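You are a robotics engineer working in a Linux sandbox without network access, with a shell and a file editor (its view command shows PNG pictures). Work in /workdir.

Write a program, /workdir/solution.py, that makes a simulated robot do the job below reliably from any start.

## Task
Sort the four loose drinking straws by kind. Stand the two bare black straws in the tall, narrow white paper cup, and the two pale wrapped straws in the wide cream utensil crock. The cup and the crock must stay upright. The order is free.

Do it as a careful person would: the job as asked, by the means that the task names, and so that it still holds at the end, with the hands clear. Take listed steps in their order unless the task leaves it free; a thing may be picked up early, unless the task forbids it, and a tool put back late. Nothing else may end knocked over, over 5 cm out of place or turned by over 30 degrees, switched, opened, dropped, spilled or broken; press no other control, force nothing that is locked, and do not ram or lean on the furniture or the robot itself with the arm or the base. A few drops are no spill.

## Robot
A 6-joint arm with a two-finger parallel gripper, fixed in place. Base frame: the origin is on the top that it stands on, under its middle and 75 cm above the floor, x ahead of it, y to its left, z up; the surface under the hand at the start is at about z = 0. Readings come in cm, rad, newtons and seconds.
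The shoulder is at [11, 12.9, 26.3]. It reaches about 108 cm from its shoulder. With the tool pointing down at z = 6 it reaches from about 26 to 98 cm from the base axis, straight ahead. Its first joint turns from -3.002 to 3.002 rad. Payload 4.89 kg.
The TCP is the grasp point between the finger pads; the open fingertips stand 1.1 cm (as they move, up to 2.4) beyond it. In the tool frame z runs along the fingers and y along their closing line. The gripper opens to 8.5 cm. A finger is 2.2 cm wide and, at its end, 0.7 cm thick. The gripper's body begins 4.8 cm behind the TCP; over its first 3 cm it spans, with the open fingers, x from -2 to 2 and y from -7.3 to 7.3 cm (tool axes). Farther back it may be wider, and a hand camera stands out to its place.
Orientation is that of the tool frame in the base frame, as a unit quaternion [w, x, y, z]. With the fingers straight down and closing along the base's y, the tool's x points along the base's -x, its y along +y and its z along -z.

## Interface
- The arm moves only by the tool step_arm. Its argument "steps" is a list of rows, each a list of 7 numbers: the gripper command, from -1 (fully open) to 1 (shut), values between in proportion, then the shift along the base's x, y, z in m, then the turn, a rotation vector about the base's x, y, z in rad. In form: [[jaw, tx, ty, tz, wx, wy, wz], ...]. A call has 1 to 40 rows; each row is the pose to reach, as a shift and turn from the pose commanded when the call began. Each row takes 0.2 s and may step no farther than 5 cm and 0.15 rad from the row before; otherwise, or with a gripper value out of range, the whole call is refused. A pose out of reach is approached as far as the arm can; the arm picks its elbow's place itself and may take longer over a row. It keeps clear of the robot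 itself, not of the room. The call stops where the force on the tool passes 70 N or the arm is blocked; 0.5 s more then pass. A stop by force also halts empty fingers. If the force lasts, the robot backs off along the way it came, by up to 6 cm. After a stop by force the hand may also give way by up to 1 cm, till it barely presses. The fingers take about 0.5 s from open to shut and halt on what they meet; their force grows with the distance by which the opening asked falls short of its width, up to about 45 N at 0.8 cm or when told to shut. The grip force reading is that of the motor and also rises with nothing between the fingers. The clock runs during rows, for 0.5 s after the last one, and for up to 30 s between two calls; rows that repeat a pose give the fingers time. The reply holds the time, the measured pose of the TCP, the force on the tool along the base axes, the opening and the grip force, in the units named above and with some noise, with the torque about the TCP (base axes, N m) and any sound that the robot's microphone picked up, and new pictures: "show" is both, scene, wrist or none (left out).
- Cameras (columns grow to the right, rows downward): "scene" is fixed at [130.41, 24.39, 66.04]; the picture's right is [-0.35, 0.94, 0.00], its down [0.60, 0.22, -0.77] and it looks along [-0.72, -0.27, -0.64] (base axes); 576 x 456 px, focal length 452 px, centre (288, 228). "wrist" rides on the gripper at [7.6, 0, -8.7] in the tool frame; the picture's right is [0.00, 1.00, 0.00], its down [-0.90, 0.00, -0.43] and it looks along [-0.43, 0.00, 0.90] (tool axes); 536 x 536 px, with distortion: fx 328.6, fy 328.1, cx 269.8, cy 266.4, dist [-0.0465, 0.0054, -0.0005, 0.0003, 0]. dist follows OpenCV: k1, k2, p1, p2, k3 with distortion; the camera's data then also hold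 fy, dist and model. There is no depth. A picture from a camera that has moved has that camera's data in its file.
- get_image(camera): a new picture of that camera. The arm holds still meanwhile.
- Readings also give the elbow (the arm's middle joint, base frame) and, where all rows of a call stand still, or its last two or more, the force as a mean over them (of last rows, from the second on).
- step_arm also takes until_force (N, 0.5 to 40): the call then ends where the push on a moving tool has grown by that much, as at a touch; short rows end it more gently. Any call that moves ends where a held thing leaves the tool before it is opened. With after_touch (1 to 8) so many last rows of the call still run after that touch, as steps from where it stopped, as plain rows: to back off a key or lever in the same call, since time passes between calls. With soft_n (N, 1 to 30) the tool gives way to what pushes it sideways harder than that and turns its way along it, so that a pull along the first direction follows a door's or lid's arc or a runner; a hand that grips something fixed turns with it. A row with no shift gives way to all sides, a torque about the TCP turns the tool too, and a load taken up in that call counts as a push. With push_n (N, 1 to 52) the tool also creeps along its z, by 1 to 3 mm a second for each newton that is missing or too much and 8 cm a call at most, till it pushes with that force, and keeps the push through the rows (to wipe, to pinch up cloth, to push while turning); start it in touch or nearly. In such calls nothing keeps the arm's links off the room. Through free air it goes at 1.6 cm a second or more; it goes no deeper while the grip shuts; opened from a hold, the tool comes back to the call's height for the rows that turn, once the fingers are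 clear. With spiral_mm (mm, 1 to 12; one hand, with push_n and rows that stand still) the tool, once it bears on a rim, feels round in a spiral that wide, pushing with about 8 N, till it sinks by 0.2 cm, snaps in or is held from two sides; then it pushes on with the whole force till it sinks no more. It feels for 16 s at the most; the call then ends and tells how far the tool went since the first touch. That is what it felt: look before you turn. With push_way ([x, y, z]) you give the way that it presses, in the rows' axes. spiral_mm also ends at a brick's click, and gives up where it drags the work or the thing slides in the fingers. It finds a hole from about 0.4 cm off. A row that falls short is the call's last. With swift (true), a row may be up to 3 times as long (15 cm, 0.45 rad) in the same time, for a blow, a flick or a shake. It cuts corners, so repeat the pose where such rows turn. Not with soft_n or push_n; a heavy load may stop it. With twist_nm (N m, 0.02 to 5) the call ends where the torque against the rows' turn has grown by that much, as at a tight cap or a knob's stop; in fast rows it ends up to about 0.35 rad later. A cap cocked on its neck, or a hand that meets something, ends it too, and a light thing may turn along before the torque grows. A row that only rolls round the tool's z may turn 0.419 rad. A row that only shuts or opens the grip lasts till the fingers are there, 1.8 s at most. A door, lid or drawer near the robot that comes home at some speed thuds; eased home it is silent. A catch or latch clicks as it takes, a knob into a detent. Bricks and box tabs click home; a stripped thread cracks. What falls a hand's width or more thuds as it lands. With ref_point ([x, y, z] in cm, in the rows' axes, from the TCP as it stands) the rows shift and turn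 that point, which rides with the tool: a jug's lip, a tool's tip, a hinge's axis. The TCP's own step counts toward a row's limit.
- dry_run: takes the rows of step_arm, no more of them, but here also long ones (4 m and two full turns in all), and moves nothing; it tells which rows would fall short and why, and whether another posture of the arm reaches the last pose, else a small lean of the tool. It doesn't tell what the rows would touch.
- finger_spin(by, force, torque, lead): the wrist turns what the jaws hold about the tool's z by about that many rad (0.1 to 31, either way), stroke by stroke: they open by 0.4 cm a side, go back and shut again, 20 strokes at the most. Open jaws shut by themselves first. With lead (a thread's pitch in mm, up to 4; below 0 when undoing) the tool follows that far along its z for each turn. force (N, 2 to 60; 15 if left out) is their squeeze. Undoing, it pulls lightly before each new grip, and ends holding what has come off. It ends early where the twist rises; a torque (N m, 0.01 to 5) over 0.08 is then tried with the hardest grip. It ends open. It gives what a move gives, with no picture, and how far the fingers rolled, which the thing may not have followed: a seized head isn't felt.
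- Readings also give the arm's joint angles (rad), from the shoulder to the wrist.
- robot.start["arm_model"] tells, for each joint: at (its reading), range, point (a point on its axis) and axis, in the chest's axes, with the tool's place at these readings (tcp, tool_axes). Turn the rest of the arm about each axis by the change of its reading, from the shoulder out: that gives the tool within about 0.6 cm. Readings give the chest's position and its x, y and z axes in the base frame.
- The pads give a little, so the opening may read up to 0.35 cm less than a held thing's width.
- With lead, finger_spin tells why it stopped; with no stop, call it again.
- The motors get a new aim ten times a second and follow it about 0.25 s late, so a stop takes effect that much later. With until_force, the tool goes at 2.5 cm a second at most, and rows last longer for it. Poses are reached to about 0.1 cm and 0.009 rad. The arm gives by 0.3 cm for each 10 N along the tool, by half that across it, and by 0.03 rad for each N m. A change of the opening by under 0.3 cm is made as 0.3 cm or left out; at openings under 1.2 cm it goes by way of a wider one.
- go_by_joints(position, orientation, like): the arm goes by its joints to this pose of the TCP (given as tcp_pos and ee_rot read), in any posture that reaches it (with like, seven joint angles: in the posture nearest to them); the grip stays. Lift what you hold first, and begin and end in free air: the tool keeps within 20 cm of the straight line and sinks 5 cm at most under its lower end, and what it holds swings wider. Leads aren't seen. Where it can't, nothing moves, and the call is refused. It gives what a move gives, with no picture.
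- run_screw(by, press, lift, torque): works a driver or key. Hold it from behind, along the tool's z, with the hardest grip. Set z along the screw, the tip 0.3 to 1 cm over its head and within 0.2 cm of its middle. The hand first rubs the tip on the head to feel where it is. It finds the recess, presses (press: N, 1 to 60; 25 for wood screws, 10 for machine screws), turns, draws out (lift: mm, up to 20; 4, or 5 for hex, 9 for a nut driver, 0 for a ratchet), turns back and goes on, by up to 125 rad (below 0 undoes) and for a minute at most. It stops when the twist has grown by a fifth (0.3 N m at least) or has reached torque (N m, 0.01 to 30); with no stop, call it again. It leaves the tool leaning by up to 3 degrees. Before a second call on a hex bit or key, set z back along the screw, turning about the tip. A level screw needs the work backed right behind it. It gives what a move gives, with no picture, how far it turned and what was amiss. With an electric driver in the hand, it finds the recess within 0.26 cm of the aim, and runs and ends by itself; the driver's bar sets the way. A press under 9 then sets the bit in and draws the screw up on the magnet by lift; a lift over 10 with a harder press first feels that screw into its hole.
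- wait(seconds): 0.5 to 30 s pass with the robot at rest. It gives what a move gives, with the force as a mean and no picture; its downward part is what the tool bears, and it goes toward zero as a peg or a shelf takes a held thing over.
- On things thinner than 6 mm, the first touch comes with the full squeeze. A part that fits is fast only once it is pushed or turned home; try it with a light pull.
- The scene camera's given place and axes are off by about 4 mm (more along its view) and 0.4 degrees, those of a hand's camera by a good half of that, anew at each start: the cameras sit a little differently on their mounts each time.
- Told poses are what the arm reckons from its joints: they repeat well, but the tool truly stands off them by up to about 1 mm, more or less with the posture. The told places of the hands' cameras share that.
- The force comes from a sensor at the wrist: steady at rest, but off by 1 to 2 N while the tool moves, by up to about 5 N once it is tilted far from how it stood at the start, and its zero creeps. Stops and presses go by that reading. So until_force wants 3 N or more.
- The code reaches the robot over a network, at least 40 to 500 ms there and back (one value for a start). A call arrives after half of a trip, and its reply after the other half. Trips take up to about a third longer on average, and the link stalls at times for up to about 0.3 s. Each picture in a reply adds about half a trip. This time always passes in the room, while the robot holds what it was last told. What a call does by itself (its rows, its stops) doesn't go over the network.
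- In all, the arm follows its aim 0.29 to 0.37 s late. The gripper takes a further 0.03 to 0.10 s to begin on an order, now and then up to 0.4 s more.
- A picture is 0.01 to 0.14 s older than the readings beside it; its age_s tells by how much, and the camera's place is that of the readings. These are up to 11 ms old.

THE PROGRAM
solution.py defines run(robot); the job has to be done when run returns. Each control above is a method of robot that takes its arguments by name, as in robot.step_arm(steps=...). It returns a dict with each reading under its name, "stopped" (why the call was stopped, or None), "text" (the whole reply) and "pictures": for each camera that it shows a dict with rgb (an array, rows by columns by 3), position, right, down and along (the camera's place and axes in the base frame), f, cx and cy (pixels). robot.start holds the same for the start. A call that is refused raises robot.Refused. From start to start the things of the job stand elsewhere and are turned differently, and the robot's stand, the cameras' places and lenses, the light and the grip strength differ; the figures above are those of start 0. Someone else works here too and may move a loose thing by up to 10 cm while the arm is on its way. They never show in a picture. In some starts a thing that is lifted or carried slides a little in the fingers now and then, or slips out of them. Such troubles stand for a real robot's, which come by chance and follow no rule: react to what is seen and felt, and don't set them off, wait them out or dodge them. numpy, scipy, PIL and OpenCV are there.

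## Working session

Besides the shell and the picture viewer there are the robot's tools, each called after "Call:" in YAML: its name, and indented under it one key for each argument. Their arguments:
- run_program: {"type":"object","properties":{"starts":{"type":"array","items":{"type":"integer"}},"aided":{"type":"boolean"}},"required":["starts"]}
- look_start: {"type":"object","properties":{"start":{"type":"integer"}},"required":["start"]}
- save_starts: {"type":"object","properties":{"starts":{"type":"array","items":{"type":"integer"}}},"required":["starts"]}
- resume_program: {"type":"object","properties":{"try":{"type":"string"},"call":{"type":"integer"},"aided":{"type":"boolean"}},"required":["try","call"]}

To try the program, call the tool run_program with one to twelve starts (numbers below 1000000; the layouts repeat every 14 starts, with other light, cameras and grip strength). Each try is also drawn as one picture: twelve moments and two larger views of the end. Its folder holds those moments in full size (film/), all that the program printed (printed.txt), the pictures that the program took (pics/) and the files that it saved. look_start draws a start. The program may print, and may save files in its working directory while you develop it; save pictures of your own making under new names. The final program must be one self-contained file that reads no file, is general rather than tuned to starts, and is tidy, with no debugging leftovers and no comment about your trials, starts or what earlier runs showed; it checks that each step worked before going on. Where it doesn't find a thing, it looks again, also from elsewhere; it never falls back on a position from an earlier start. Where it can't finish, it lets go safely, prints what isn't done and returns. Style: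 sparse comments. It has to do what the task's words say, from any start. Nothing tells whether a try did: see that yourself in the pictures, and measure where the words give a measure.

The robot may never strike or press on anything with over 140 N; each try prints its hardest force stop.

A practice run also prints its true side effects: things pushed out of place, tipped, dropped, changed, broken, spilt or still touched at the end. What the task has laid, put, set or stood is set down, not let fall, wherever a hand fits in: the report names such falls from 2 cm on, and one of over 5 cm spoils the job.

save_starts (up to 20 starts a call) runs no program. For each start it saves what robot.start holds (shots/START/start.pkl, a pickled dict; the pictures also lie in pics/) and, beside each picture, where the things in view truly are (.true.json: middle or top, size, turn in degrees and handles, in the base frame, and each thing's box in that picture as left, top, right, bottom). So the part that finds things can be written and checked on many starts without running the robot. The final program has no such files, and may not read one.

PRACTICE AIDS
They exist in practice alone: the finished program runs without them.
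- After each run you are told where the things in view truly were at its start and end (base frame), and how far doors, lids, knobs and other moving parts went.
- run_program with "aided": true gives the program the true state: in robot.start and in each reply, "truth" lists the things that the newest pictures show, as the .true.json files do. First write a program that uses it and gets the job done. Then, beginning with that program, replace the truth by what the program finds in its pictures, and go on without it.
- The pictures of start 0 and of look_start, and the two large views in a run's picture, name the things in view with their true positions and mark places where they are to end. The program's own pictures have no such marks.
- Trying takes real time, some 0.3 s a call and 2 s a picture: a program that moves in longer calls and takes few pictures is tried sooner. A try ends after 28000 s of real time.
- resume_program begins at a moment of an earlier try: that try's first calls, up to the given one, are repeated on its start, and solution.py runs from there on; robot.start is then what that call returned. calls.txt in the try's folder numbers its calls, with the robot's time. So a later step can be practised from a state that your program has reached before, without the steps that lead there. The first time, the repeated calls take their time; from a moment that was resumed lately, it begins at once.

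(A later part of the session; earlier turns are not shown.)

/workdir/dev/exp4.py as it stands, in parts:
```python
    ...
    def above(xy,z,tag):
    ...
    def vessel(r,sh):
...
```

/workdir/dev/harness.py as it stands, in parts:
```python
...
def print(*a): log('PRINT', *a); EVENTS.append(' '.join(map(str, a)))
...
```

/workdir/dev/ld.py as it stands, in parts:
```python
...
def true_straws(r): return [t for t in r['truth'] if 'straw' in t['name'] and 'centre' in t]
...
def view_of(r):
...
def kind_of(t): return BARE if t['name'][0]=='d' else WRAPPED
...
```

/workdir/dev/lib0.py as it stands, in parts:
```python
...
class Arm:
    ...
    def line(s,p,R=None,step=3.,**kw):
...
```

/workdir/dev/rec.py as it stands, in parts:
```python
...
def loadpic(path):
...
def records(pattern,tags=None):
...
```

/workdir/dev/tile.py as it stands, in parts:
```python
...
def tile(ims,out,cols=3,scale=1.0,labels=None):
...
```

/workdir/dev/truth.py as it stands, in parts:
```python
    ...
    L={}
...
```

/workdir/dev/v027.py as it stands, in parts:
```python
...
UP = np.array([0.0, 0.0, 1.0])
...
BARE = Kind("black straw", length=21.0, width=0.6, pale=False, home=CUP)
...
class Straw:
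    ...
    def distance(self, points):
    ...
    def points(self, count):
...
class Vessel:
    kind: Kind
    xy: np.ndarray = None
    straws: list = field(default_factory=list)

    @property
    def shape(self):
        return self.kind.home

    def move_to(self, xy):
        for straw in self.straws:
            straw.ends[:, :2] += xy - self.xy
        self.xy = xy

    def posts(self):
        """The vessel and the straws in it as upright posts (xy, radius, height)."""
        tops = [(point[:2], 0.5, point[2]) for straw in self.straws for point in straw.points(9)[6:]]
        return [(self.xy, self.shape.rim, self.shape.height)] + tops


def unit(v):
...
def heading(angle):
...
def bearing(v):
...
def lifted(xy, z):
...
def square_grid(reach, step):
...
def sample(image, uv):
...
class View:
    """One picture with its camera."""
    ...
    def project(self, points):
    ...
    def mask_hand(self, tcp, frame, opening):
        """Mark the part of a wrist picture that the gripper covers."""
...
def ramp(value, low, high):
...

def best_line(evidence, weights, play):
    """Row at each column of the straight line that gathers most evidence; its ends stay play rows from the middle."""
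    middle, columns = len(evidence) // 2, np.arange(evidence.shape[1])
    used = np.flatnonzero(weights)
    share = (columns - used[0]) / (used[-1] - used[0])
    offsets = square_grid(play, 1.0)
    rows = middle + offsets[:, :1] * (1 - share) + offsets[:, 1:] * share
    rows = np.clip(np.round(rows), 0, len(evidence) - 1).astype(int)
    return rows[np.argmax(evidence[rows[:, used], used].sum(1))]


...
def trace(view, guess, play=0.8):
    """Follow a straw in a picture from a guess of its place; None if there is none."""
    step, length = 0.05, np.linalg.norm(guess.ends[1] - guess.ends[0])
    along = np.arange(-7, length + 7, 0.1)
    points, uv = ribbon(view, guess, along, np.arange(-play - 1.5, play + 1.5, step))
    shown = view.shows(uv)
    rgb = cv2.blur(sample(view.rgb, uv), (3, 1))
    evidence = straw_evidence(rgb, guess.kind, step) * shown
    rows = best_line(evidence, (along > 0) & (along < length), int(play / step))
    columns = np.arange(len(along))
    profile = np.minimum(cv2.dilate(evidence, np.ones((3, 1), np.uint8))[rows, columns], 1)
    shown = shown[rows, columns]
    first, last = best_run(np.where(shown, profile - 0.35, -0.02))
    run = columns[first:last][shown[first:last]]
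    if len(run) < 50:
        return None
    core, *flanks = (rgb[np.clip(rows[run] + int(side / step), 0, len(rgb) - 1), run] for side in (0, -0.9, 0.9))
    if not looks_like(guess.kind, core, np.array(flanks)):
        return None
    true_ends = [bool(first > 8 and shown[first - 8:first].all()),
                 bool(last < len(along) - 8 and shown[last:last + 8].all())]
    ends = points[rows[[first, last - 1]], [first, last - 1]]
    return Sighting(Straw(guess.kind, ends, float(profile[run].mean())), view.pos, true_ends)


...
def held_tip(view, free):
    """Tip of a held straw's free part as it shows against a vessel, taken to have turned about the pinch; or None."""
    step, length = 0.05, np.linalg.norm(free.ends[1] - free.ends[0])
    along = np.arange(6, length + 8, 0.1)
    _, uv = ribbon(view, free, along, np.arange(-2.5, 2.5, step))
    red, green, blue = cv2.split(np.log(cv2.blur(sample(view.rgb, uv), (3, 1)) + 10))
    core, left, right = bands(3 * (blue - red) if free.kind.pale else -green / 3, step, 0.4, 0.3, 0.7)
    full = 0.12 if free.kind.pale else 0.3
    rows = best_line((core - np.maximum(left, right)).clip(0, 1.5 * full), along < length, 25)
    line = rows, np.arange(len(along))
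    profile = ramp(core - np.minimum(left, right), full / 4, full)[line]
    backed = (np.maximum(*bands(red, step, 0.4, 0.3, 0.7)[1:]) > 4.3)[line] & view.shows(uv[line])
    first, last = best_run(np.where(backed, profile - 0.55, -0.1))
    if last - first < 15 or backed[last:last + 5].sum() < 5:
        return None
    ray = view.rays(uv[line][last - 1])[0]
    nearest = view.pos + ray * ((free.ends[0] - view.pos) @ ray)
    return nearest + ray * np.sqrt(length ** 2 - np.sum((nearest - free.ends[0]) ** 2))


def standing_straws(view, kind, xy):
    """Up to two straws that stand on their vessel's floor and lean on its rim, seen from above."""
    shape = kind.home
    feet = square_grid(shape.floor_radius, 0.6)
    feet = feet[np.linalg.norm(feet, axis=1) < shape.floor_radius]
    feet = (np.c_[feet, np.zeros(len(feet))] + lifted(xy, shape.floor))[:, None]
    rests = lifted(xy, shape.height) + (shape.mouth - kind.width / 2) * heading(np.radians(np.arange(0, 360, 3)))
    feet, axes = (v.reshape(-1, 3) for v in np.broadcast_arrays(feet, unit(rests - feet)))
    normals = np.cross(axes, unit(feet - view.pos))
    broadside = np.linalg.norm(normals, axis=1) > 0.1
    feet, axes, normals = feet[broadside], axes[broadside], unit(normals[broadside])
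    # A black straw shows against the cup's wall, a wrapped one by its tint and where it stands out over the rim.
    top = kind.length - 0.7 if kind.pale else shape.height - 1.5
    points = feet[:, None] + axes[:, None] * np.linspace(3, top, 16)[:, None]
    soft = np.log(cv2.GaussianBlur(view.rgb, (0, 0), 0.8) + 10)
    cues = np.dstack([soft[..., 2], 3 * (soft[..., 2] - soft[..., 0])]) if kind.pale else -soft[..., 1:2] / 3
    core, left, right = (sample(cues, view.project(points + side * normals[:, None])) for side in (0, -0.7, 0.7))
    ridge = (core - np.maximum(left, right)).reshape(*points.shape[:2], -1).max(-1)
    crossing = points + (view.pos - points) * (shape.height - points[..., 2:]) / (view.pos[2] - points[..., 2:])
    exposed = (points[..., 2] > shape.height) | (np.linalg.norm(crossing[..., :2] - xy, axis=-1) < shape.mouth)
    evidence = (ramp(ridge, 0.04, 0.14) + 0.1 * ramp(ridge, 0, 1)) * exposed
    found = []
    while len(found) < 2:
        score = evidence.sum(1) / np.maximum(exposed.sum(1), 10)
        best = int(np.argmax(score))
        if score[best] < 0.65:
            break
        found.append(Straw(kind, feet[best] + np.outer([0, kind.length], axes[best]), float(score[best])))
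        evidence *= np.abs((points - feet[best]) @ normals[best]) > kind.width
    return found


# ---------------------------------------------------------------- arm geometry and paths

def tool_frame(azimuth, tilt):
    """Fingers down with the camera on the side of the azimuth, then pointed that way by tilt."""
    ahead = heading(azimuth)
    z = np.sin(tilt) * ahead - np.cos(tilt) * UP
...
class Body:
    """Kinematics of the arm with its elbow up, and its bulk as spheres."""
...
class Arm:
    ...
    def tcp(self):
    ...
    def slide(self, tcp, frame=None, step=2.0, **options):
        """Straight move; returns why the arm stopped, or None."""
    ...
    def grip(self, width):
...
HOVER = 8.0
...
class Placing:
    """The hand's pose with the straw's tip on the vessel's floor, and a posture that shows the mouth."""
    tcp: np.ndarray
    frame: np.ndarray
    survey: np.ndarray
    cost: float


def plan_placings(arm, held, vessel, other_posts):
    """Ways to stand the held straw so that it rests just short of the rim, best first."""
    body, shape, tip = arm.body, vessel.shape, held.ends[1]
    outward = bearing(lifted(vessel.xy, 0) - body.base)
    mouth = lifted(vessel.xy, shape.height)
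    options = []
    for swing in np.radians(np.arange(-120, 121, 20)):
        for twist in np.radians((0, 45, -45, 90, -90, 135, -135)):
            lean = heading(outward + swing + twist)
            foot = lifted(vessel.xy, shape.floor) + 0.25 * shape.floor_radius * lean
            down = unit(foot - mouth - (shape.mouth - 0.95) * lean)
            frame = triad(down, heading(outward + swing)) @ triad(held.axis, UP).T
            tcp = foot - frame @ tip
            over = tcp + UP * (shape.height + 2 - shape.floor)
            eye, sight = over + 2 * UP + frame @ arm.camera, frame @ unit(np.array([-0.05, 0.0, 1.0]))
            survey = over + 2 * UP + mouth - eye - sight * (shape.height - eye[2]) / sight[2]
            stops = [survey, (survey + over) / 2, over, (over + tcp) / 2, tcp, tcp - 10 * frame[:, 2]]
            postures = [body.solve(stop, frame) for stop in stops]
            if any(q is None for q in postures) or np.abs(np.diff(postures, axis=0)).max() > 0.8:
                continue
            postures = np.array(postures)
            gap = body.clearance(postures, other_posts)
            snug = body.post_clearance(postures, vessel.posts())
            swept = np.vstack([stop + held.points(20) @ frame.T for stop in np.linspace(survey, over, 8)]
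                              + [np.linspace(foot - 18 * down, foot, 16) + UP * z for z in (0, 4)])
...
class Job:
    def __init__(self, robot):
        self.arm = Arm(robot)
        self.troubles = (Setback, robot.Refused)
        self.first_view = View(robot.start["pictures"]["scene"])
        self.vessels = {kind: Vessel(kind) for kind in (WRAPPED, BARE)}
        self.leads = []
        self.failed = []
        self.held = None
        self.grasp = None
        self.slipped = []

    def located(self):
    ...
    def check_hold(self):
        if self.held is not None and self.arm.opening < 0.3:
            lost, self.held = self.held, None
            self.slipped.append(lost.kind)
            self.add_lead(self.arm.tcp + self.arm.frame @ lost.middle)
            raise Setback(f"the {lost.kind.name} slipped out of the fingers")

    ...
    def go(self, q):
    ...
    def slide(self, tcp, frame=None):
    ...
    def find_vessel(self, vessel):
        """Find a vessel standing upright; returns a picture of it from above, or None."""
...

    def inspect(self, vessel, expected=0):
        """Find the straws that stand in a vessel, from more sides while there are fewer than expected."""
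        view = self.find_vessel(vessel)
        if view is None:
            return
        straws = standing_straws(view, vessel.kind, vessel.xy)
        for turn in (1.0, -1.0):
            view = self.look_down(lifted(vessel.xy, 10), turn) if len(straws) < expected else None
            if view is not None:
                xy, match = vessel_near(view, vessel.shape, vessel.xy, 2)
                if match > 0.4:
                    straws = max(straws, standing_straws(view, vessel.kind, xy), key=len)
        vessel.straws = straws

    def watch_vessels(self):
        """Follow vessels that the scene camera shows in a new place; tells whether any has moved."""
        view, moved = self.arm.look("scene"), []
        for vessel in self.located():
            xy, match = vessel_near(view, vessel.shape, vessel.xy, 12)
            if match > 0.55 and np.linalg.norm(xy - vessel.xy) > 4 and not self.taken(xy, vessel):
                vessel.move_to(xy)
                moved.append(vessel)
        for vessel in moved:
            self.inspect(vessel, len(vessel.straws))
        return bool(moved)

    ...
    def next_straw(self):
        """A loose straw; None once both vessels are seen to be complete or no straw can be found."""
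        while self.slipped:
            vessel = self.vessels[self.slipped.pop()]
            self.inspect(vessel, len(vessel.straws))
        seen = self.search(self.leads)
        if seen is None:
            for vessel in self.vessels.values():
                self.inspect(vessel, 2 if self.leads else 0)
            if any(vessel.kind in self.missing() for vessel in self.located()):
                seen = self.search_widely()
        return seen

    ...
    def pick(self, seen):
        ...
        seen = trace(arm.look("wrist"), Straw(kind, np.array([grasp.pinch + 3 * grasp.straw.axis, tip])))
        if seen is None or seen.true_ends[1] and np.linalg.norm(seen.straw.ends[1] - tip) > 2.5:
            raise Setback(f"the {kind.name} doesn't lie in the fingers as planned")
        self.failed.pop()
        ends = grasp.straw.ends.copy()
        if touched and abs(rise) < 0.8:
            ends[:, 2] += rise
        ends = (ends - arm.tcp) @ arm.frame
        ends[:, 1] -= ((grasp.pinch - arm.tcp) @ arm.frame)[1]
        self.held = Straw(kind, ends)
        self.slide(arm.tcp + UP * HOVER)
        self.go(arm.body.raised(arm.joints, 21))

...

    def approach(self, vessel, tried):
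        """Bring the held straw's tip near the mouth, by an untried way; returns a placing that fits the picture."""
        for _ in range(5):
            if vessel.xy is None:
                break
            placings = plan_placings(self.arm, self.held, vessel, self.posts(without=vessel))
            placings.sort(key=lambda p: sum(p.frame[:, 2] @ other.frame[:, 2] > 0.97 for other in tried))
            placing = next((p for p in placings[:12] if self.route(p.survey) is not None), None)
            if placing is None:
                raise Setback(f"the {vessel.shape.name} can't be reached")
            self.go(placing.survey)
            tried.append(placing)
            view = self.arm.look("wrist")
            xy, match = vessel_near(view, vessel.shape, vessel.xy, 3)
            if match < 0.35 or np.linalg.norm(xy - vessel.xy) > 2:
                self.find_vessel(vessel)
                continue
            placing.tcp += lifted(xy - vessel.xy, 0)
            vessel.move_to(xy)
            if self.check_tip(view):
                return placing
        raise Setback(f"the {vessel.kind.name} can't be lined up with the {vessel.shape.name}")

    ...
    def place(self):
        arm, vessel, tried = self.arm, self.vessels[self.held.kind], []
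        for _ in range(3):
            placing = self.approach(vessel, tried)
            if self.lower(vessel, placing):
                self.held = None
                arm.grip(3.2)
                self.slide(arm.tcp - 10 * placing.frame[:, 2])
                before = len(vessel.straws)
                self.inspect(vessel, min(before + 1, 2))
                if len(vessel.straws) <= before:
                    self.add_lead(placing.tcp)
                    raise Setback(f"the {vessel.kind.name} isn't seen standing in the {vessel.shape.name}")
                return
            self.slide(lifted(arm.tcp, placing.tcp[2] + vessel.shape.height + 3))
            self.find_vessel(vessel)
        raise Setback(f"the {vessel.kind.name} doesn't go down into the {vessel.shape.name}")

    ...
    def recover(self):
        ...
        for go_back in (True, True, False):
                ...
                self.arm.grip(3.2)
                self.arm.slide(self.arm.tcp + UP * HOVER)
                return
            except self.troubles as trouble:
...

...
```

View /workdir/dev/t.png

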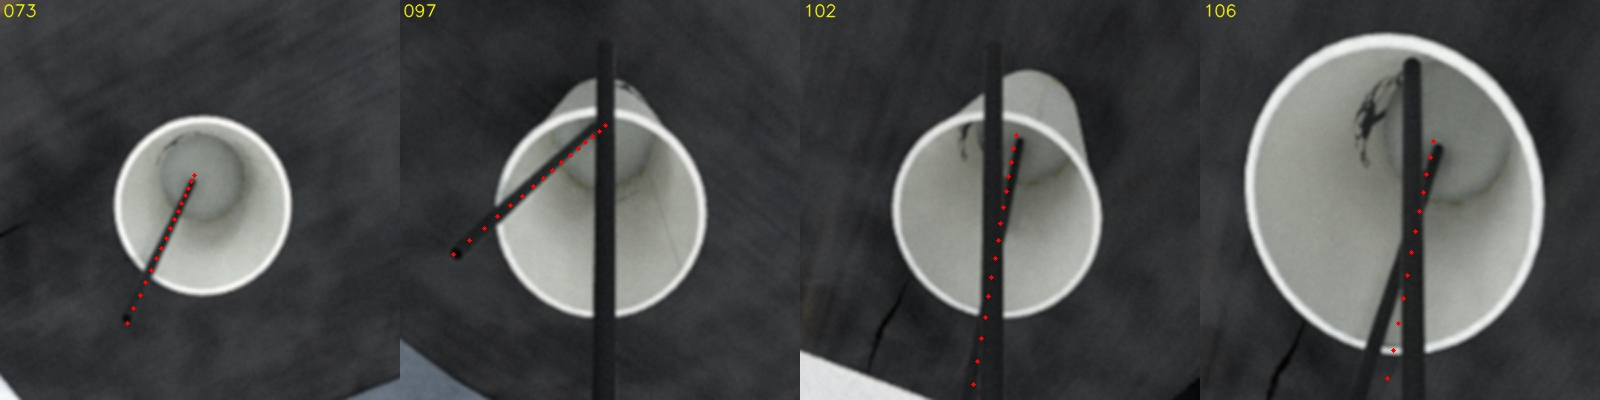

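```bash
cd /workdir && cat > dev/t36.py <<'E'
exec(open('/workdir/dev/ld.py').read())
A=np.array([[0,1,0],[-.9,0,-.43],[-.43,0,.9]]); U,_,Vt=np.linalg.svd(A); A=U@Vt
def pose(k):
    v=View(loadpic(f'/workdir/runs/027_start4009/pics/{k}_wrist.png')); fr=v.axes.T@A
    return v,v.pos-fr@np.array([7.6,0,-8.7]),fr
v,t,fr=pose('089'); print('pick',t.round(1),fr[:,2].round(2))
ends=(np.array([[64.5,12,.9],[85.5,12,.9]])-t)@fr; ends[:,1]=0; print(ends.round(1))
xy=np.array([73.9,-35.4]); first=Straw(BARE,np.array([[-.2,-.6,.6],[2.2,-4.9,21.]])+lifted(xy,0))
for k in ('095','097','100','102','106'):
    v,t,fr=pose(k); h=Straw(BARE,t+ends@fr.T)
    print(k,'tcp',(t-lifted(xy,0)).round(1),'z',fr[:,2].round(2),'held',(h.ends-lifted(xy,0)).round(1).tolist(),'to first',first.distance(h.points(40)).min().round(2))
for dz in (0,2,4,6,8,9.2):
    hh=Straw(BARE,h.ends-UP*dz); P=hh.points(60); i=np.argmin(abs(P[:,2]-14.5))
    hand=(t-UP*dz)+np.vstack([Body.HAND,Body.FINGERS])[:,:3]@fr.T; r=np.vstack([Body.HAND,Body.FINGERS])[:,3]
    print(dz,'straw-first',first.distance(P).min().round(2),'radius at rim',np.linalg.norm(P[i,:2]-xy).round(2),'hand-first',(first.distance(hand)-r).min().round(2))
E
python3 dev/t36.py; python3 - <<'E'
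import cv2,sys
sys.path.insert(0,'/workdir/dev')
from tile import tile
import glob
fs=sorted(glob.glob('/workdir/runs/027_start4009/film/*'))
print([f.split('/')[-1] for f in fs])
E
```

```text
pick [66.5 11.8  3. ] [ 0.73  0.09 -0.68]
[[-2.9  0.   0. ]
 [11.3  0.  15.2]]
095 tcp [-7.   8.  37.3] z [ 0.48 -0.36 -0.8 ] held [[-4.6, 7.5, 39.0], [-8.8, 4.3, 18.8]] to first 13.52
097 tcp [-1.  -0.4 38. ] z [ 0.25  0.16 -0.96] held [[1.3, 1.2, 38.8], [-6.1, -4.2, 20.1]] to first 7.57
100 tcp [-0.3  3.7 37.8] z [ 0.25 -0.27 -0.93] held [[2.2, 2.6, 38.8], [-6.4, 3.7, 19.9]] to first 11.1
102 tcp [ 2.1  3.2 37.8] z [ 0.02 -0.35 -0.94] held [[3.4, 0.8, 38.7], [-2.5, 7.3, 19.8]] to first 11.59
106 tcp [ 3.1  0.2 29.8] z [ 0.02 -0.36 -0.93] held [[4.4, -2.2, 30.8], [-1.6, 4.2, 11.9]] to first 5.69
0 straw-first 5.69 radius at rim 3.42 hand-first 7.62
2 straw-first 5.04 radius at rim 2.68 hand-first 5.91
4 straw-first 4.45 radius at rim 1.98 hand-first 4.38
6 straw-first 3.96 radius at rim 1.7 hand-first 3.25
8 straw-first 3.61 radius at rim 1.85 hand-first 2.71
9.2 straw-first 3.46 radius at rim 2.16 hand-first 2.46
['00_0s.png', '01_10s.png', '02_24s.png', '03_38s.png', '04_67s.png', '05_80s.png', '06_105s.png', '07_123s.png', '08_151s.png', '09_181s.png', '10_218s.png', '11_246s.png']
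```

```bash
cd /workdir && cat > dev/t37.py <<'E'
exec(open('/workdir/dev/t36.py').read().split("xy=np.array")[0])
ims=[]; held=Straw(BARE,ends)
for k in ('095','097','100','102'):
    v,t,fr=pose(k); v.mask_hand(t,fr,0.6)
    free=held.ends[1]-np.outer([BARE.free,0],held.axis); W=t+free@fr.T
    tip=held_tip(v,Straw(BARE,W)); im=v.rgb[:,:,::-1].astype(np.uint8).copy()
    im=cv2.resize(im[20:220,170:370],None,fx=2,fy=2,interpolation=cv2.INTER_CUBIC)
    def mark(p,c): q=((v.project(p)-(170,20))*2).astype(int); cv2.line(im,(q[0]+14,q[1]),(q[0]+50,q[1]),c,2)
    mark(W[1],(0,255,0))
    if tip is not None:
        mark(tip,(0,0,255)); tip=(tip-t)@fr; print(k,(tip-free[1]).round(1))
        if np.linalg.norm(tip-free[1])>=1.2: held=Straw(BARE,tip-np.outer([21,0],unit(tip-free[0])))
    else: print(k,None)
    ims.append(im)
tile(ims,'/workdir/dev/t.png',4,1.0,['095','097','100','102'])
E
python3 dev/t37.py
```

```text
pick [66.5 11.8  3. ] [ 0.73  0.09 -0.68]
[[-2.9  0.   0. ]
 [11.3  0.  15.2]]
095 [ 0.2  0.  -0.2]
097 None
100 None
102 None
```

View /workdir/dev/t.png

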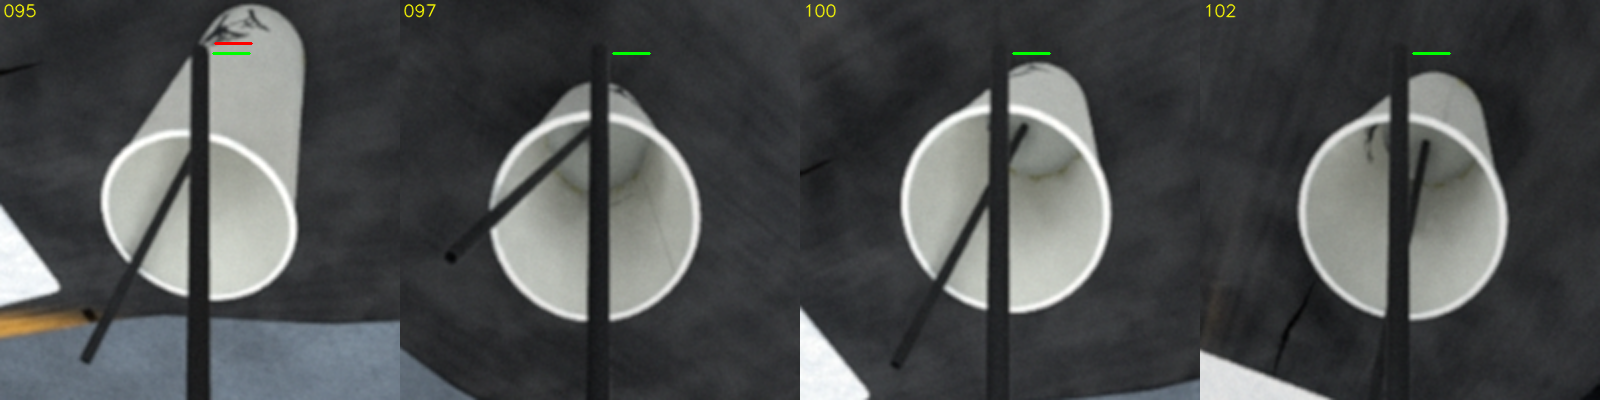

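```bash
cd /workdir && cat > dev/sab5.py <<'E'
_ht = held_tip
TIPS = []
def held_tip(view, free):
    r = _ht(view, free); TIPS.append((len(REC), free.ends, r)); pickle.dump(TIPS, open('tips.pkl', 'wb')); return r
E
cat src/*.py dev/harness.py dev/sab5.py > solution.py
```

```text
(no output)
```

Call:
run_program:
  starts: [4009]
  aided: true

```text
start 4009: the program ran to its end; ended at 240 s after 116 calls; force stops 0; side effects: none; picture: runs/028_start4009/film.png
truly, at the start (base frame, cm): drinking straw middle [75.0, -2.0, 0.9], turned 180.0 degrees; drinking straw middle [75.0, 12.0, 0.9], turned 180.0 degrees; wrapped straw middle [75.0, 5.0, 0.9], turned 180.0 degrees; wrapped straw middle [75.0, 19.0, 0.9], turned 180.0 degrees; utensil crock middle [71.6, 36.4, 8.0], turned -9.0 degrees; bamboo tray middle [74.0, 8.5, 0.8], turned 90.0 degrees
truly, at the end (base frame, cm): drinking straw middle [77.0, -34.6, 10.9], turned 23.0 degrees; paper cup top [74.2, -35.4, 0.6], turned 2.0 degrees; drinking straw middle [75.0, -38.3, 10.9], turned -60.0 degrees; wrapped straw middle [72.8, 40.6, 12.4], turned 85.0 degrees; wrapped straw middle [75.8, 35.7, 12.3], turned -12.0 degrees; paper cup middle [74.2, -35.4, 7.3], turned 2.0 degrees
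DONE
```

```bash
cd /workdir && cp dev/v027.py solution.py; cat > dev/t38.py <<'E'
exec(open('/workdir/dev/t36.py').read().split("xy=np.array")[0])
v,t,fr=pose('095'); v.mask_hand(t,fr,0.6); rng=np.random.default_rng(0); out=[]
for i in range(40):
    held=Straw(BARE,ends+rng.normal(0,0.25,(2,3))*[1,0.8,1]); free=held.ends[1]-np.outer([BARE.free,0],held.axis)
    tip=held_tip(v,Straw(BARE,t+free@fr.T)); out.append(None if tip is None else round(float(np.linalg.norm((tip-t)@fr-ends[1])),1))
print(out)
E
python3 dev/t38.py
```

```text
pick [66.5 11.8  3. ] [ 0.73  0.09 -0.68]
[[-2.9  0.   0. ]
 [11.3  0.  15.2]]
[None, 0.5, None, None, 0.4, None, None, None, 0.4, None, 0.5, None, 0.4, 0.6, None, None, 0.4, 0.5, 0.3, 0.4, 0.7, 0.5, 0.4, None, None, 0.7, 0.8, 0.6, 0.3, None, 0.3, 0.6, None, 0.3, 0.3, None, None, None, 0.3, 0.7]
```

```bash
cd /workdir && cat > dev/t39.py <<'E'
exec(open('/workdir/dev/t36.py').read().split("xy=np.array")[0])
v,t,fr=pose('089'); e=(np.array([[64.5,12,.9],[85.5,12,.9]])-t)@fr; e[:,1]-=((np.array([67.6,12,.9])-t)@fr)[1]; print('skewed model',e.round(1).tolist())
held=Straw(BARE,e)
for k in ('095','097','100','102'):
    v,t,fr=pose(k); v.mask_hand(t,fr,0.6)
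    free=held.ends[1]-np.outer([BARE.free,0],held.axis); tip=held_tip(v,Straw(BARE,t+free@fr.T))
    if tip is not None:
        tip=(tip-t)@fr; print(k,'tip found at',tip.round(1),'model',free[1].round(1))
        if np.linalg.norm(tip-free[1])>=1.2: held=Straw(BARE,tip-np.outer([21,0],unit(tip-free[0])))
    else: print(k,None)
# true sideways place of the held straw against the skew of the grasp
rows=[]
for d in sorted(glob.glob('/workdir/runs/0[12]*')):
    R=list(records(os.path.basename(d)))
    for a,b in zip(R,R[1:]):
        if a['tag']=='pick' and b['tag']=='approach' and b.get('truth'):
            T=[(np.array(t['centre'])-b['tcp'])@b['frame'] for t in true_straws(b)]; T=[c for c in T if np.linalg.norm(c-[4.5,0,7.5])<3]
            P=[r for r in R[:R.index(a)] if r['tag']=='line_up'] if False else None
            i=[j for j,r in enumerate(R) if r is a][0]; lu=R[i-1]
            S=[t for t in true_straws(lu) if t['centre'][2]<2]
            if T and S:
                s=min(S,key=lambda t:np.linalg.norm(np.array(t['centre'])-a['tcp']-a['frame']@[4.5,0,7.5]))
                sk=(np.degrees(bearing(a['frame'][:,2]))-s['yaw']+90)%180-90; rows.append((sk,T[0][1]))
rows=np.array(rows)
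for k in range(-9,10,3):
    m=abs(rows[:,0]-k)<1.5
    if m.any(): print('skew',k,'n',m.sum(),'true y of the middle',np.percentile(rows[m,1],[0,50,100]).round(2),'model',round(-7.7*np.sin(np.radians(k)),2))
E
python3 dev/t39.py
```

```text
pick [66.5 11.8  3. ] [ 0.73  0.09 -0.68]
[[-2.9  0.   0. ]
 [11.3  0.  15.2]]
skewed model [[-2.9, -0.4, 0.0], [11.3, 2.1, 15.2]]
095 tip found at [ 7.1  0.3 18.3] model [11.3  2.1 15.2]
097 None
100 None
102 None
mismatch /workdir/runs/022_start4 21 20
skew -6 n 8 true y of the middle [-0.67 -0.56 -0.17] model 0.8
skew -3 n 7 true y of the middle [-0.43 -0.37 -0.29] model 0.4
skew 0 n 170 true y of the middle [-0.19  0.    0.27] model -0.0
skew 3 n 3 true y of the middle [0.32 0.4  0.5 ] model -0.4
skew 6 n 7 true y of the middle [0.53 0.61 0.82] model -0.8
```

```bash
cd /workdir && python3 - <<'E'
def edit(p,pairs):
    s=open(p).read()
    for a,b in pairs:
        assert s.count(a)==1,a
        s=s.replace(a,b)
    open(p,'w').write(s)
s=open('src/d_straw.py').read()
s=s[:s.index('def standing_straws')]+'''def standing_straws(view, kind, xy):
    """Up to two straws that stand on their vessel's floor and lean on its rim, seen from above."""
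    shape = kind.home
    feet = square_grid(shape.floor_radius, 0.6)
    feet = feet[np.linalg.norm(feet, axis=1) < shape.floor_radius]
    feet = (np.c_[feet, np.zeros(len(feet))] + lifted(xy, shape.floor))[:, None]
    rests = lifted(xy, shape.height) + (shape.mouth - kind.width / 2) * heading(np.radians(np.arange(0, 360, 3)))
    feet, axes = (v.reshape(-1, 3) for v in np.broadcast_arrays(feet, unit(rests - feet)))
    normals = np.cross(axes, unit(feet - view.pos))
    broadside = np.linalg.norm(normals, axis=1)
    feet, axes, normals, broadside = (v[broadside > 0.1] for v in (feet, axes, normals, broadside))
    normals = unit(normals)
    # A black straw shows against the cup's wall, a wrapped one by its tint and where it stands out over the rim.
    top = kind.length - 0.7 if kind.pale else shape.height - 1.5
    points = feet[:, None] + axes[:, None] * np.linspace(1, top, 16)[:, None]
    soft = np.log(cv2.GaussianBlur(view.rgb, (0, 0), 0.8) + 10)
    cues = np.dstack([soft[..., 2], 3 * (soft[..., 2] - soft[..., 0])]) if kind.pale else -soft[..., 1:2] / 3
    core, left, right = (sample(cues, view.project(points + side * normals[:, None])) for side in (0, -0.7, 0.7))
    ridge = (core - np.maximum(left, right)).reshape(*points.shape[:2], -1).max(-1)
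    crossing = points + (view.pos - points) * (shape.height - points[..., 2:]) / (view.pos[2] - points[..., 2:])
    radius = np.linalg.norm(crossing[..., :2] - xy, axis=-1)
    exposed = (points[..., 2] > shape.height) | (radius < shape.mouth)
    evidence = (ramp(ridge, 0.04, 0.14) + 0.1 * ramp(ridge, 0, 1)) * exposed
    if kind.pale:
        # The shade round the crock's floor has a wrapper's tint, so the top has to show beyond the rim.
        evidence *= (radius[:, -1:] > shape.rim + 0.5) & (evidence[:, -1:] > 0.5)
    found = []
    while len(found) < 2:
        score = evidence.sum(1) / np.maximum(exposed.sum(1), 10)
        if score.max() < 0.6:
            break
        best = int(np.argmax(broadside * (score > score.max() - 0.07)))
        found.append(Straw(kind, feet[best] + np.outer([0, kind.length], axes[best]), float(score.max())))
        offsets, onward = points - feet[best], np.cross(unit(feet[best] - view.pos), normals[best])
        evidence *= (np.abs(offsets @ normals[best]) > kind.width) | (offsets @ onward < -0.5)
    return found
'''
open('src/d_straw.py','w').write(s)
edit('src/d_straw.py',[
('''def best_line(evidence, weights, play):
    """Row at each column of the straight line that gathers most evidence; its ends stay play rows from the middle."""
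    middle, columns = len(evidence) // 2, np.arange(evidence.shape[1])
    used = np.flatnonzero(weights)
    share = (columns - used[0]) / (used[-1] - used[0])
    offsets = square_grid(play, 1.0)
    rows = middle + offsets[:, :1] * (1 - share) + offsets[:, 1:] * share
    rows = np.clip(np.round(rows), 0, len(evidence) - 1).astype(int)
''','''def best_line(evidence, share, plays):
    """Row at each column of the straight line that gathers most evidence where share runs from 0 to 1.

    At these two ends the line stays within plays rows of the middle.
    """
    used = np.flatnonzero((share > 0) & (share < 1))
    first, last = (v.reshape(-1, 1) for v in np.meshgrid(*(np.arange(-play, play + 1) for play in plays)))
    rows = len(evidence) // 2 + first * (1 - share) + last * share
    rows = np.clip(np.round(rows), 0, len(evidence) - 1).astype(int)
'''),
('''    rows = best_line(evidence, (along > 0) & (along < length), int(play / step))
''','''    rows = best_line(evidence, along / length, [int(play / step)] * 2)
'''),
('''np.arange(-2.5, 2.5, step))''','''np.arange(-4.5, 4.5, step))'''),
('''    rows = best_line((core - np.maximum(left, right)).clip(0, 1.5 * full), along < length, 25)
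''','''    rows = best_line((core - np.maximum(left, right)).clip(0, 1.5 * full), along / length, (5, 50))
''')])
edit('src/a_head.py',[('''    straws: list = field(default_factory=list)
''','''    straws: list = field(default_factory=list)
    let_go: int = 0
''')])
edit('src/e_plan.py',[('''            eye, sight = over + 2 * UP + frame @ arm.camera, frame @ unit(np.array([-0.05, 0.0, 1.0]))
            survey = over + 2 * UP + mouth - eye - sight * (shape.height - eye[2]) / sight[2]
''','''            eye, sight = over + 2 * UP + frame @ arm.camera, frame @ (tip - arm.camera)
            survey = over + 2 * UP + backdrop - eye - sight * (backdrop[2] - eye[2]) / sight[2]
'''),('''    mouth = lifted(vessel.xy, shape.height)
''','''    mouth, backdrop = lifted(vessel.xy, shape.height), lifted(vessel.xy, 5)
'''),('''"""The hand's pose with the straw's tip on the vessel's floor, and a posture that shows the mouth."""''',
'''"""The hand's pose with the straw's tip on the vessel's floor, and a posture that shows the tip before it."""''')])
edit('src/h_job.py',[
('''            self.slipped.append(lost.kind)
''','''            self.slipped.append(lost.kind)
            self.vessels[lost.kind].let_go += 1
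'''),
('''    def inspect(self, vessel, expected=0):
        """Find the straws that stand in a vessel, from more sides while there are fewer than expected."""
        view = self.find_vessel(vessel)
        if view is None:
            return
        straws = standing_straws(view, vessel.kind, vessel.xy)
''','''    def inspect(self, vessel):
        """Find the straws that stand in a vessel, from more sides while there are fewer than were let go."""
        view = self.find_vessel(vessel)
        if view is None:
            return
        straws, expected = standing_straws(view, vessel.kind, vessel.xy), min(vessel.let_go, 2)
'''),
('''        vessel.straws = straws
''','''        vessel.straws = straws[:expected]
'''),
('''        for vessel in moved:
            self.inspect(vessel, len(vessel.straws))
''','''        for vessel in moved:
            self.inspect(vessel)
'''),
('''            vessel = self.vessels[self.slipped.pop()]
            self.inspect(vessel, len(vessel.straws))
''','''            self.inspect(self.vessels[self.slipped.pop()])
'''),
('''                self.inspect(vessel, 2 if self.leads else 0)
''','''                self.inspect(vessel)
'''),
('''        ends[:, 1] -= ((grasp.pinch - arm.tcp) @ arm.frame)[1]
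''','''        # The pads turn a straw that lay askew part of the way into their own plane.
        ends[:, 1] = (ends[:, 1] - ((grasp.pinch - arm.tcp) @ arm.frame)[1]) / 2
'''),
('''                self.held = None
                arm.grip(3.2)
''','''                self.held = None
                vessel.let_go += 1
                arm.grip(3.2)
'''),
('''                self.inspect(vessel, min(before + 1, 2))
''','''                self.inspect(vessel)
'''),
('''                self.arm.slide(self.arm.tcp + UP * HOVER)
''','''                self.arm.slide(self.arm.tcp + UP * np.clip(36 - self.arm.tcp[2], 0, HOVER))
''')])
E
cat > dev/t40.py <<'E'
# held_tip over all recorded survey pictures with truth, from models with errors
exec(open('/workdir/dev/ld.py').read())
from multiprocessing import Pool
cv2.setNumThreads(1)
new=held_tip; G={}; exec(open('/workdir/dev/v027.py').read(),G) if False else None
import importlib.util
sp=importlib.util.spec_from_file_location('v027','/workdir/dev/v027.py'); M=importlib.util.module_from_spec(sp); sys.modules['v027']=M; sp.loader.exec_module(M)
def one(r):
    T=[t for t in true_straws(r) if np.linalg.norm((np.array(t['centre'])-r['tcp'])@r['frame']-[4.5,0,7.8])<2.0]
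    if not T: return []
    t=T[0]; kind=kind_of(t); c=np.array(t['centre']); ti=np.radians(t['tilt'])
    a=max((sg*heading(np.radians(t['yaw']))*np.cos(ti)-UP*np.sin(ti) for sg in (1,-1)),key=lambda a:a@r['frame']@[.68,0,.73])
    tip=c+a*kind.length/2; pinch=tip-a*kind.free; v=view_of(r); out=[]
    for dy,dx in ((0,0),(1.0,0.3),(-1.5,0),(2.0,-0.3),(0,2.5),(0,-2.5)):
        b=unit(tip+dy*r['frame'][:,1]+dx*np.cross(r['frame'][:,1],a)-pinch); F=Straw(kind,np.array([pinch,pinch+b*kind.free]))
        out.append([np.nan if (q:=f(v,F)) is None else np.linalg.norm(q-tip) for f in (M.held_tip,new)])
    return [(kind.pale,np.array(out))]
if __name__=='__main__':
    R=[r for p in ('01[1-9]_*','02*') for r in records(p,('approach',)) if r.get('truth')]
    with Pool(2) as p: O=sum(p.map(one,R,4),[])
    for pale in (False,True):
        E=np.array([e for p,e in O if p==pale]); print('pale',pale,len(E))
        for j,n in enumerate(('old','new')): print('  ',n,'unseen',np.isnan(E[:,:,j]).sum(0),'wrong',(E[:,:,j]>1.2).sum(0))
E
timeout 500 python3 dev/t40.py; python3 dev/t39.py 2>&1 | sed -n 4,8p
```

```text
mismatch /workdir/runs/022_start4 21 20
pale False 102
   old unseen [27 25 19  5 25 34] wrong [10 12 21 97 11  4]
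   new unseen [27 26 27 25 27 35] wrong [10 11 10 11 10  3]
pale True 99
   old unseen [21 19 16  6 24 29] wrong [16 12 19 75 13  6]
   new unseen [21 23 20 20 24 33] wrong [12 11 13  7 12  3]
skewed model [[-2.9, -0.4, 0.0], [11.3, 2.1, 15.2]]
095 None
097 None
100 None
102 NoneTraceback (most recent call last):
  File "<stdin>", line 76, in <module>
  File "<stdin>", line 4, in edit
AssertionError:             eye, sight = over + 2 * UP + frame @ arm.camera, frame @ unit(np.array([-0.05, 0.0, 1.0]))
            survey = over + 2 * UP + mouth - eye - sight * (shape.height - eye[2]) / sight[2]
```

```bash
cd /workdir && python3 - <<'E'
def edit(p,pairs):
    s=open(p).read()
    for a,b in pairs:
        assert s.count(a)==1,a
        s=s.replace(a,b)
    open(p,'w').write(s)
edit('src/g_moves.py',[('''            eye, sight = over + 2 * UP + frame @ arm.camera, frame @ unit(np.array([-0.05, 0.0, 1.0]))
            survey = over + 2 * UP + mouth - eye - sight * (shape.height - eye[2]) / sight[2]
''','''            eye, sight = over + 2 * UP + frame @ arm.camera, frame @ (tip - arm.camera)
            survey = over + 2 * UP + backdrop - eye - sight * (backdrop[2] - eye[2]) / sight[2]
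'''),('''    mouth = lifted(vessel.xy, shape.height)
''','''    mouth, backdrop = lifted(vessel.xy, shape.height), lifted(vessel.xy, 5)
'''),('''"""The hand's pose with the straw's tip on the vessel's floor, and a posture that shows the mouth."""''',
'''"""The hand's pose with the straw's tip on the vessel's floor, and a posture that shows the tip against it."""''')])
edit('src/h_job.py',[
('''            self.slipped.append(lost.kind)
''','''            self.slipped.append(lost.kind)
            self.vessels[lost.kind].let_go += 1
'''),
('''    def inspect(self, vessel, expected=0):
        """Find the straws that stand in a vessel, from more sides while there are fewer than expected."""
        view = self.find_vessel(vessel)
        if view is None:
            return
        straws = standing_straws(view, vessel.kind, vessel.xy)
''','''    def inspect(self, vessel):
        """Find the straws that stand in a vessel, from more sides while there are fewer than were let go."""
        view = self.find_vessel(vessel)
        if view is None:
            return
        straws, expected = standing_straws(view, vessel.kind, vessel.xy), min(vessel.let_go, 2)
'''),
('''        vessel.straws = straws
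''','''        vessel.straws = straws[:expected]
'''),
('''        for vessel in moved:
            self.inspect(vessel, len(vessel.straws))
''','''        for vessel in moved:
            self.inspect(vessel)
'''),
('''            vessel = self.vessels[self.slipped.pop()]
            self.inspect(vessel, len(vessel.straws))
''','''            self.inspect(self.vessels[self.slipped.pop()])
'''),
('''                self.inspect(vessel, 2 if self.leads else 0)
''','''                self.inspect(vessel)
'''),
('''        ends[:, 1] -= ((grasp.pinch - arm.tcp) @ arm.frame)[1]
''','''        # The pads turn a straw that lay askew part of the way into their own plane.
        ends[:, 1] = (ends[:, 1] - ((grasp.pinch - arm.tcp) @ arm.frame)[1]) / 2
'''),
('''                self.held = None
                arm.grip(3.2)
''','''                self.held = None
                vessel.let_go += 1
                arm.grip(3.2)
'''),
('''                self.inspect(vessel, min(before + 1, 2))
''','''                self.inspect(vessel)
'''),
('''                self.arm.slide(self.arm.tcp + UP * HOVER)
''','''                self.arm.slide(self.arm.tcp + UP * np.clip(36 - self.arm.tcp[2], 0, HOVER))
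''')])
s=open('dev/t40.py').read()
s=s[:s.index("if __name__")].replace("return [(kind.pale,np.array(out))]","return [(kind.pale,np.array(out),r['name'],r['file'],v.project(tip),[None if (q:=new(v,Straw(kind,np.array([pinch,tip])))) is None else v.project(q)][0])]")+'''
if __name__=='__main__':
    from collections import Counter
    R=[r for p in ('01[1-9]_*','02*') for r in records(p,('approach',)) if r.get('truth')]
    with Pool(2) as p: O=sum(p.map(one,R,4),[])
    print('all',Counter(o[2][:3] for o in O)); print('unseen',Counter(o[2][:3] for o in O if np.isnan(o[1][0,1])))
    W=[o for o in O if o[1][0,1]>1.2]; print('wrong',Counter(o[2][:3] for o in W))
    ims=[]
    for o in W[:24]:
        im=cv2.imread(o[3])
        for q,c in ((o[4],(0,255,0)),(o[5],(0,0,255))): q=q.astype(int); cv2.line(im,(q[0]+8,q[1]),(q[0]+30,q[1]),c,1)
        ims.append(im[:260,175:365])
    tile(ims,'/workdir/dev/t.png',8,1.0,[o[2].replace('_start',' ')+f' {o[1][0,1]:.1f}' for o in W])
'''
open('dev/t41.py','w').write(s)
E
timeout 500 python3 dev/t41.py
```

```text
mismatch /workdir/runs/022_start4 21 20
all Counter({'019': 93, '020': 41, '011': 39, '026': 16, '018': 8, '028': 4})
unseen Counter({'019': 43, '020': 3, '011': 1, '028': 1})
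wrong Counter({'019': 8, '011': 7, '020': 3, '026': 3, '028': 1})
```

View /workdir/dev/t.png

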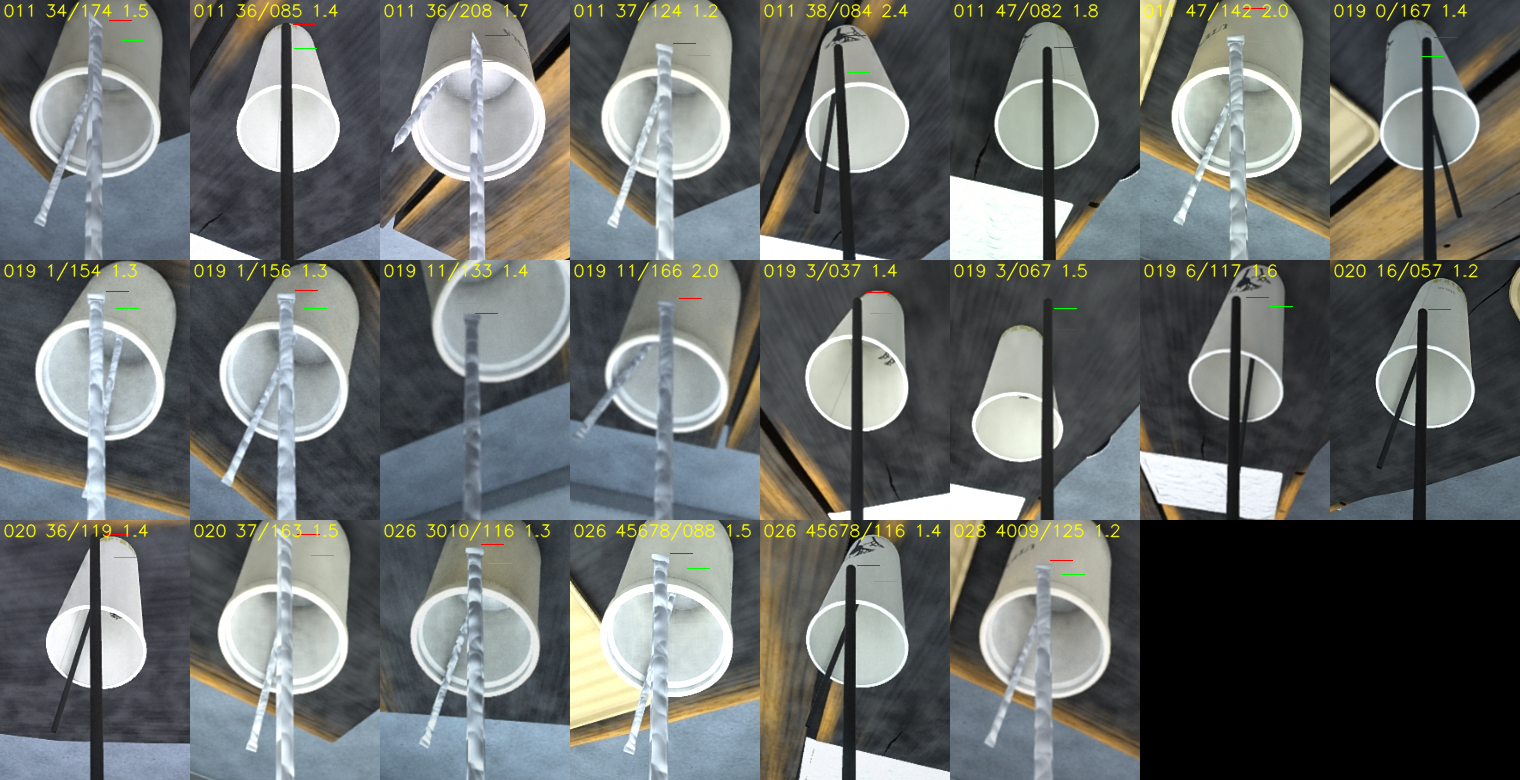

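```bash
cd /workdir && cat src/*.py > /tmp/clean.py && awk 'length>120' /tmp/clean.py && cat src/*.py dev/harness.py > solution.py && python3 -m py_compile solution.py && head -c 1800 dev/sab1.py; echo; head -c 900 dev/sab3.py
```

```text
def SABOTAGE(job):
    rng = np.random.default_rng(int(abs(job.arm.tcp.sum()) * 1000))
    arm = job.arm; st = dict(n=0); which = set(rng.choice(5, 2, replace=False) + 1)
    def drop(tag):
        log('SAB drop', tag, arm.tcp.round(1)); EVENTS.append('drop ' + tag)
        arm.grip(1.6); arm.grip(0)
    pick0, go0, lower0 = job.pick, job.go, job.lower
    def pick(seen):
        st['mode'] = None; pick0(seen); st['n'] += 1
        if st['n'] in which:
            st['mode'] = rng.choice(['top', 'carry', 'carry', 'over'])
            if st['mode'] == 'top': drop('top'); job.check_hold()
    def go(q):
        if job.held is not None and st.get('mode') == 'carry':
            st['mode'] = None; path = job.route(q); f = rng.uniform(0.2, 1.0)
            arm.follow(path[:max(2, int(len(path) * f))]); drop(f'carry{f:.1f}'); job.check_hold()
        go0(q)
    def lower(vessel, placing):
        if st.get('mode') == 'over':
            st['mode'] = None; job.slide(placing.tcp + UP * 17, placing.frame); job.slide(placing.tcp + UP * rng.uniform(5, 17), placing.frame); drop('over'); job.check_hold()
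        return lower0(vessel, placing)
    job.pick, job.go, job.lower = pick, go, lower

def SABOTAGE(job):
    rng = np.random.default_rng(int(abs(job.arm.tcp.sum()) * 1000))
    arm = job.arm; st = dict(n=0); modes = list(rng.permutation(['pivot', 'vessel', 'straw', 'bump'])) + [None] * 30
    pick0 = job.pick
    def pick(seen):
        mode = modes.pop(0); shift = rng.uniform(3, 10) * heading(rng.uniform(0, 6.28))
        EVENTS.append(f'[{mode}]'); log('SAB', mode, shift)
        if mode == 'straw':
            seen.straw.ends = seen.straw.ends + shift; seen.eye = seen.eye + shift
        pick0(seen); h = job.held
        if mode == 'vessel':
            v = job.vessels[h.kind]; v.move_to(v.xy + shift[:2])
        if mode == 'pivot':
            pinch = h.ends[1] - h.axis * h.kind.free; a = np.radians(rng.choice([-1, 1]) * rng.uniform(5, 15))
            job.held = Straw(h.kind, pinch + Rotation.from_rotvec([0, a, 0]).apply(h.ends - pinch))
        if mode == 'bump':
  
```

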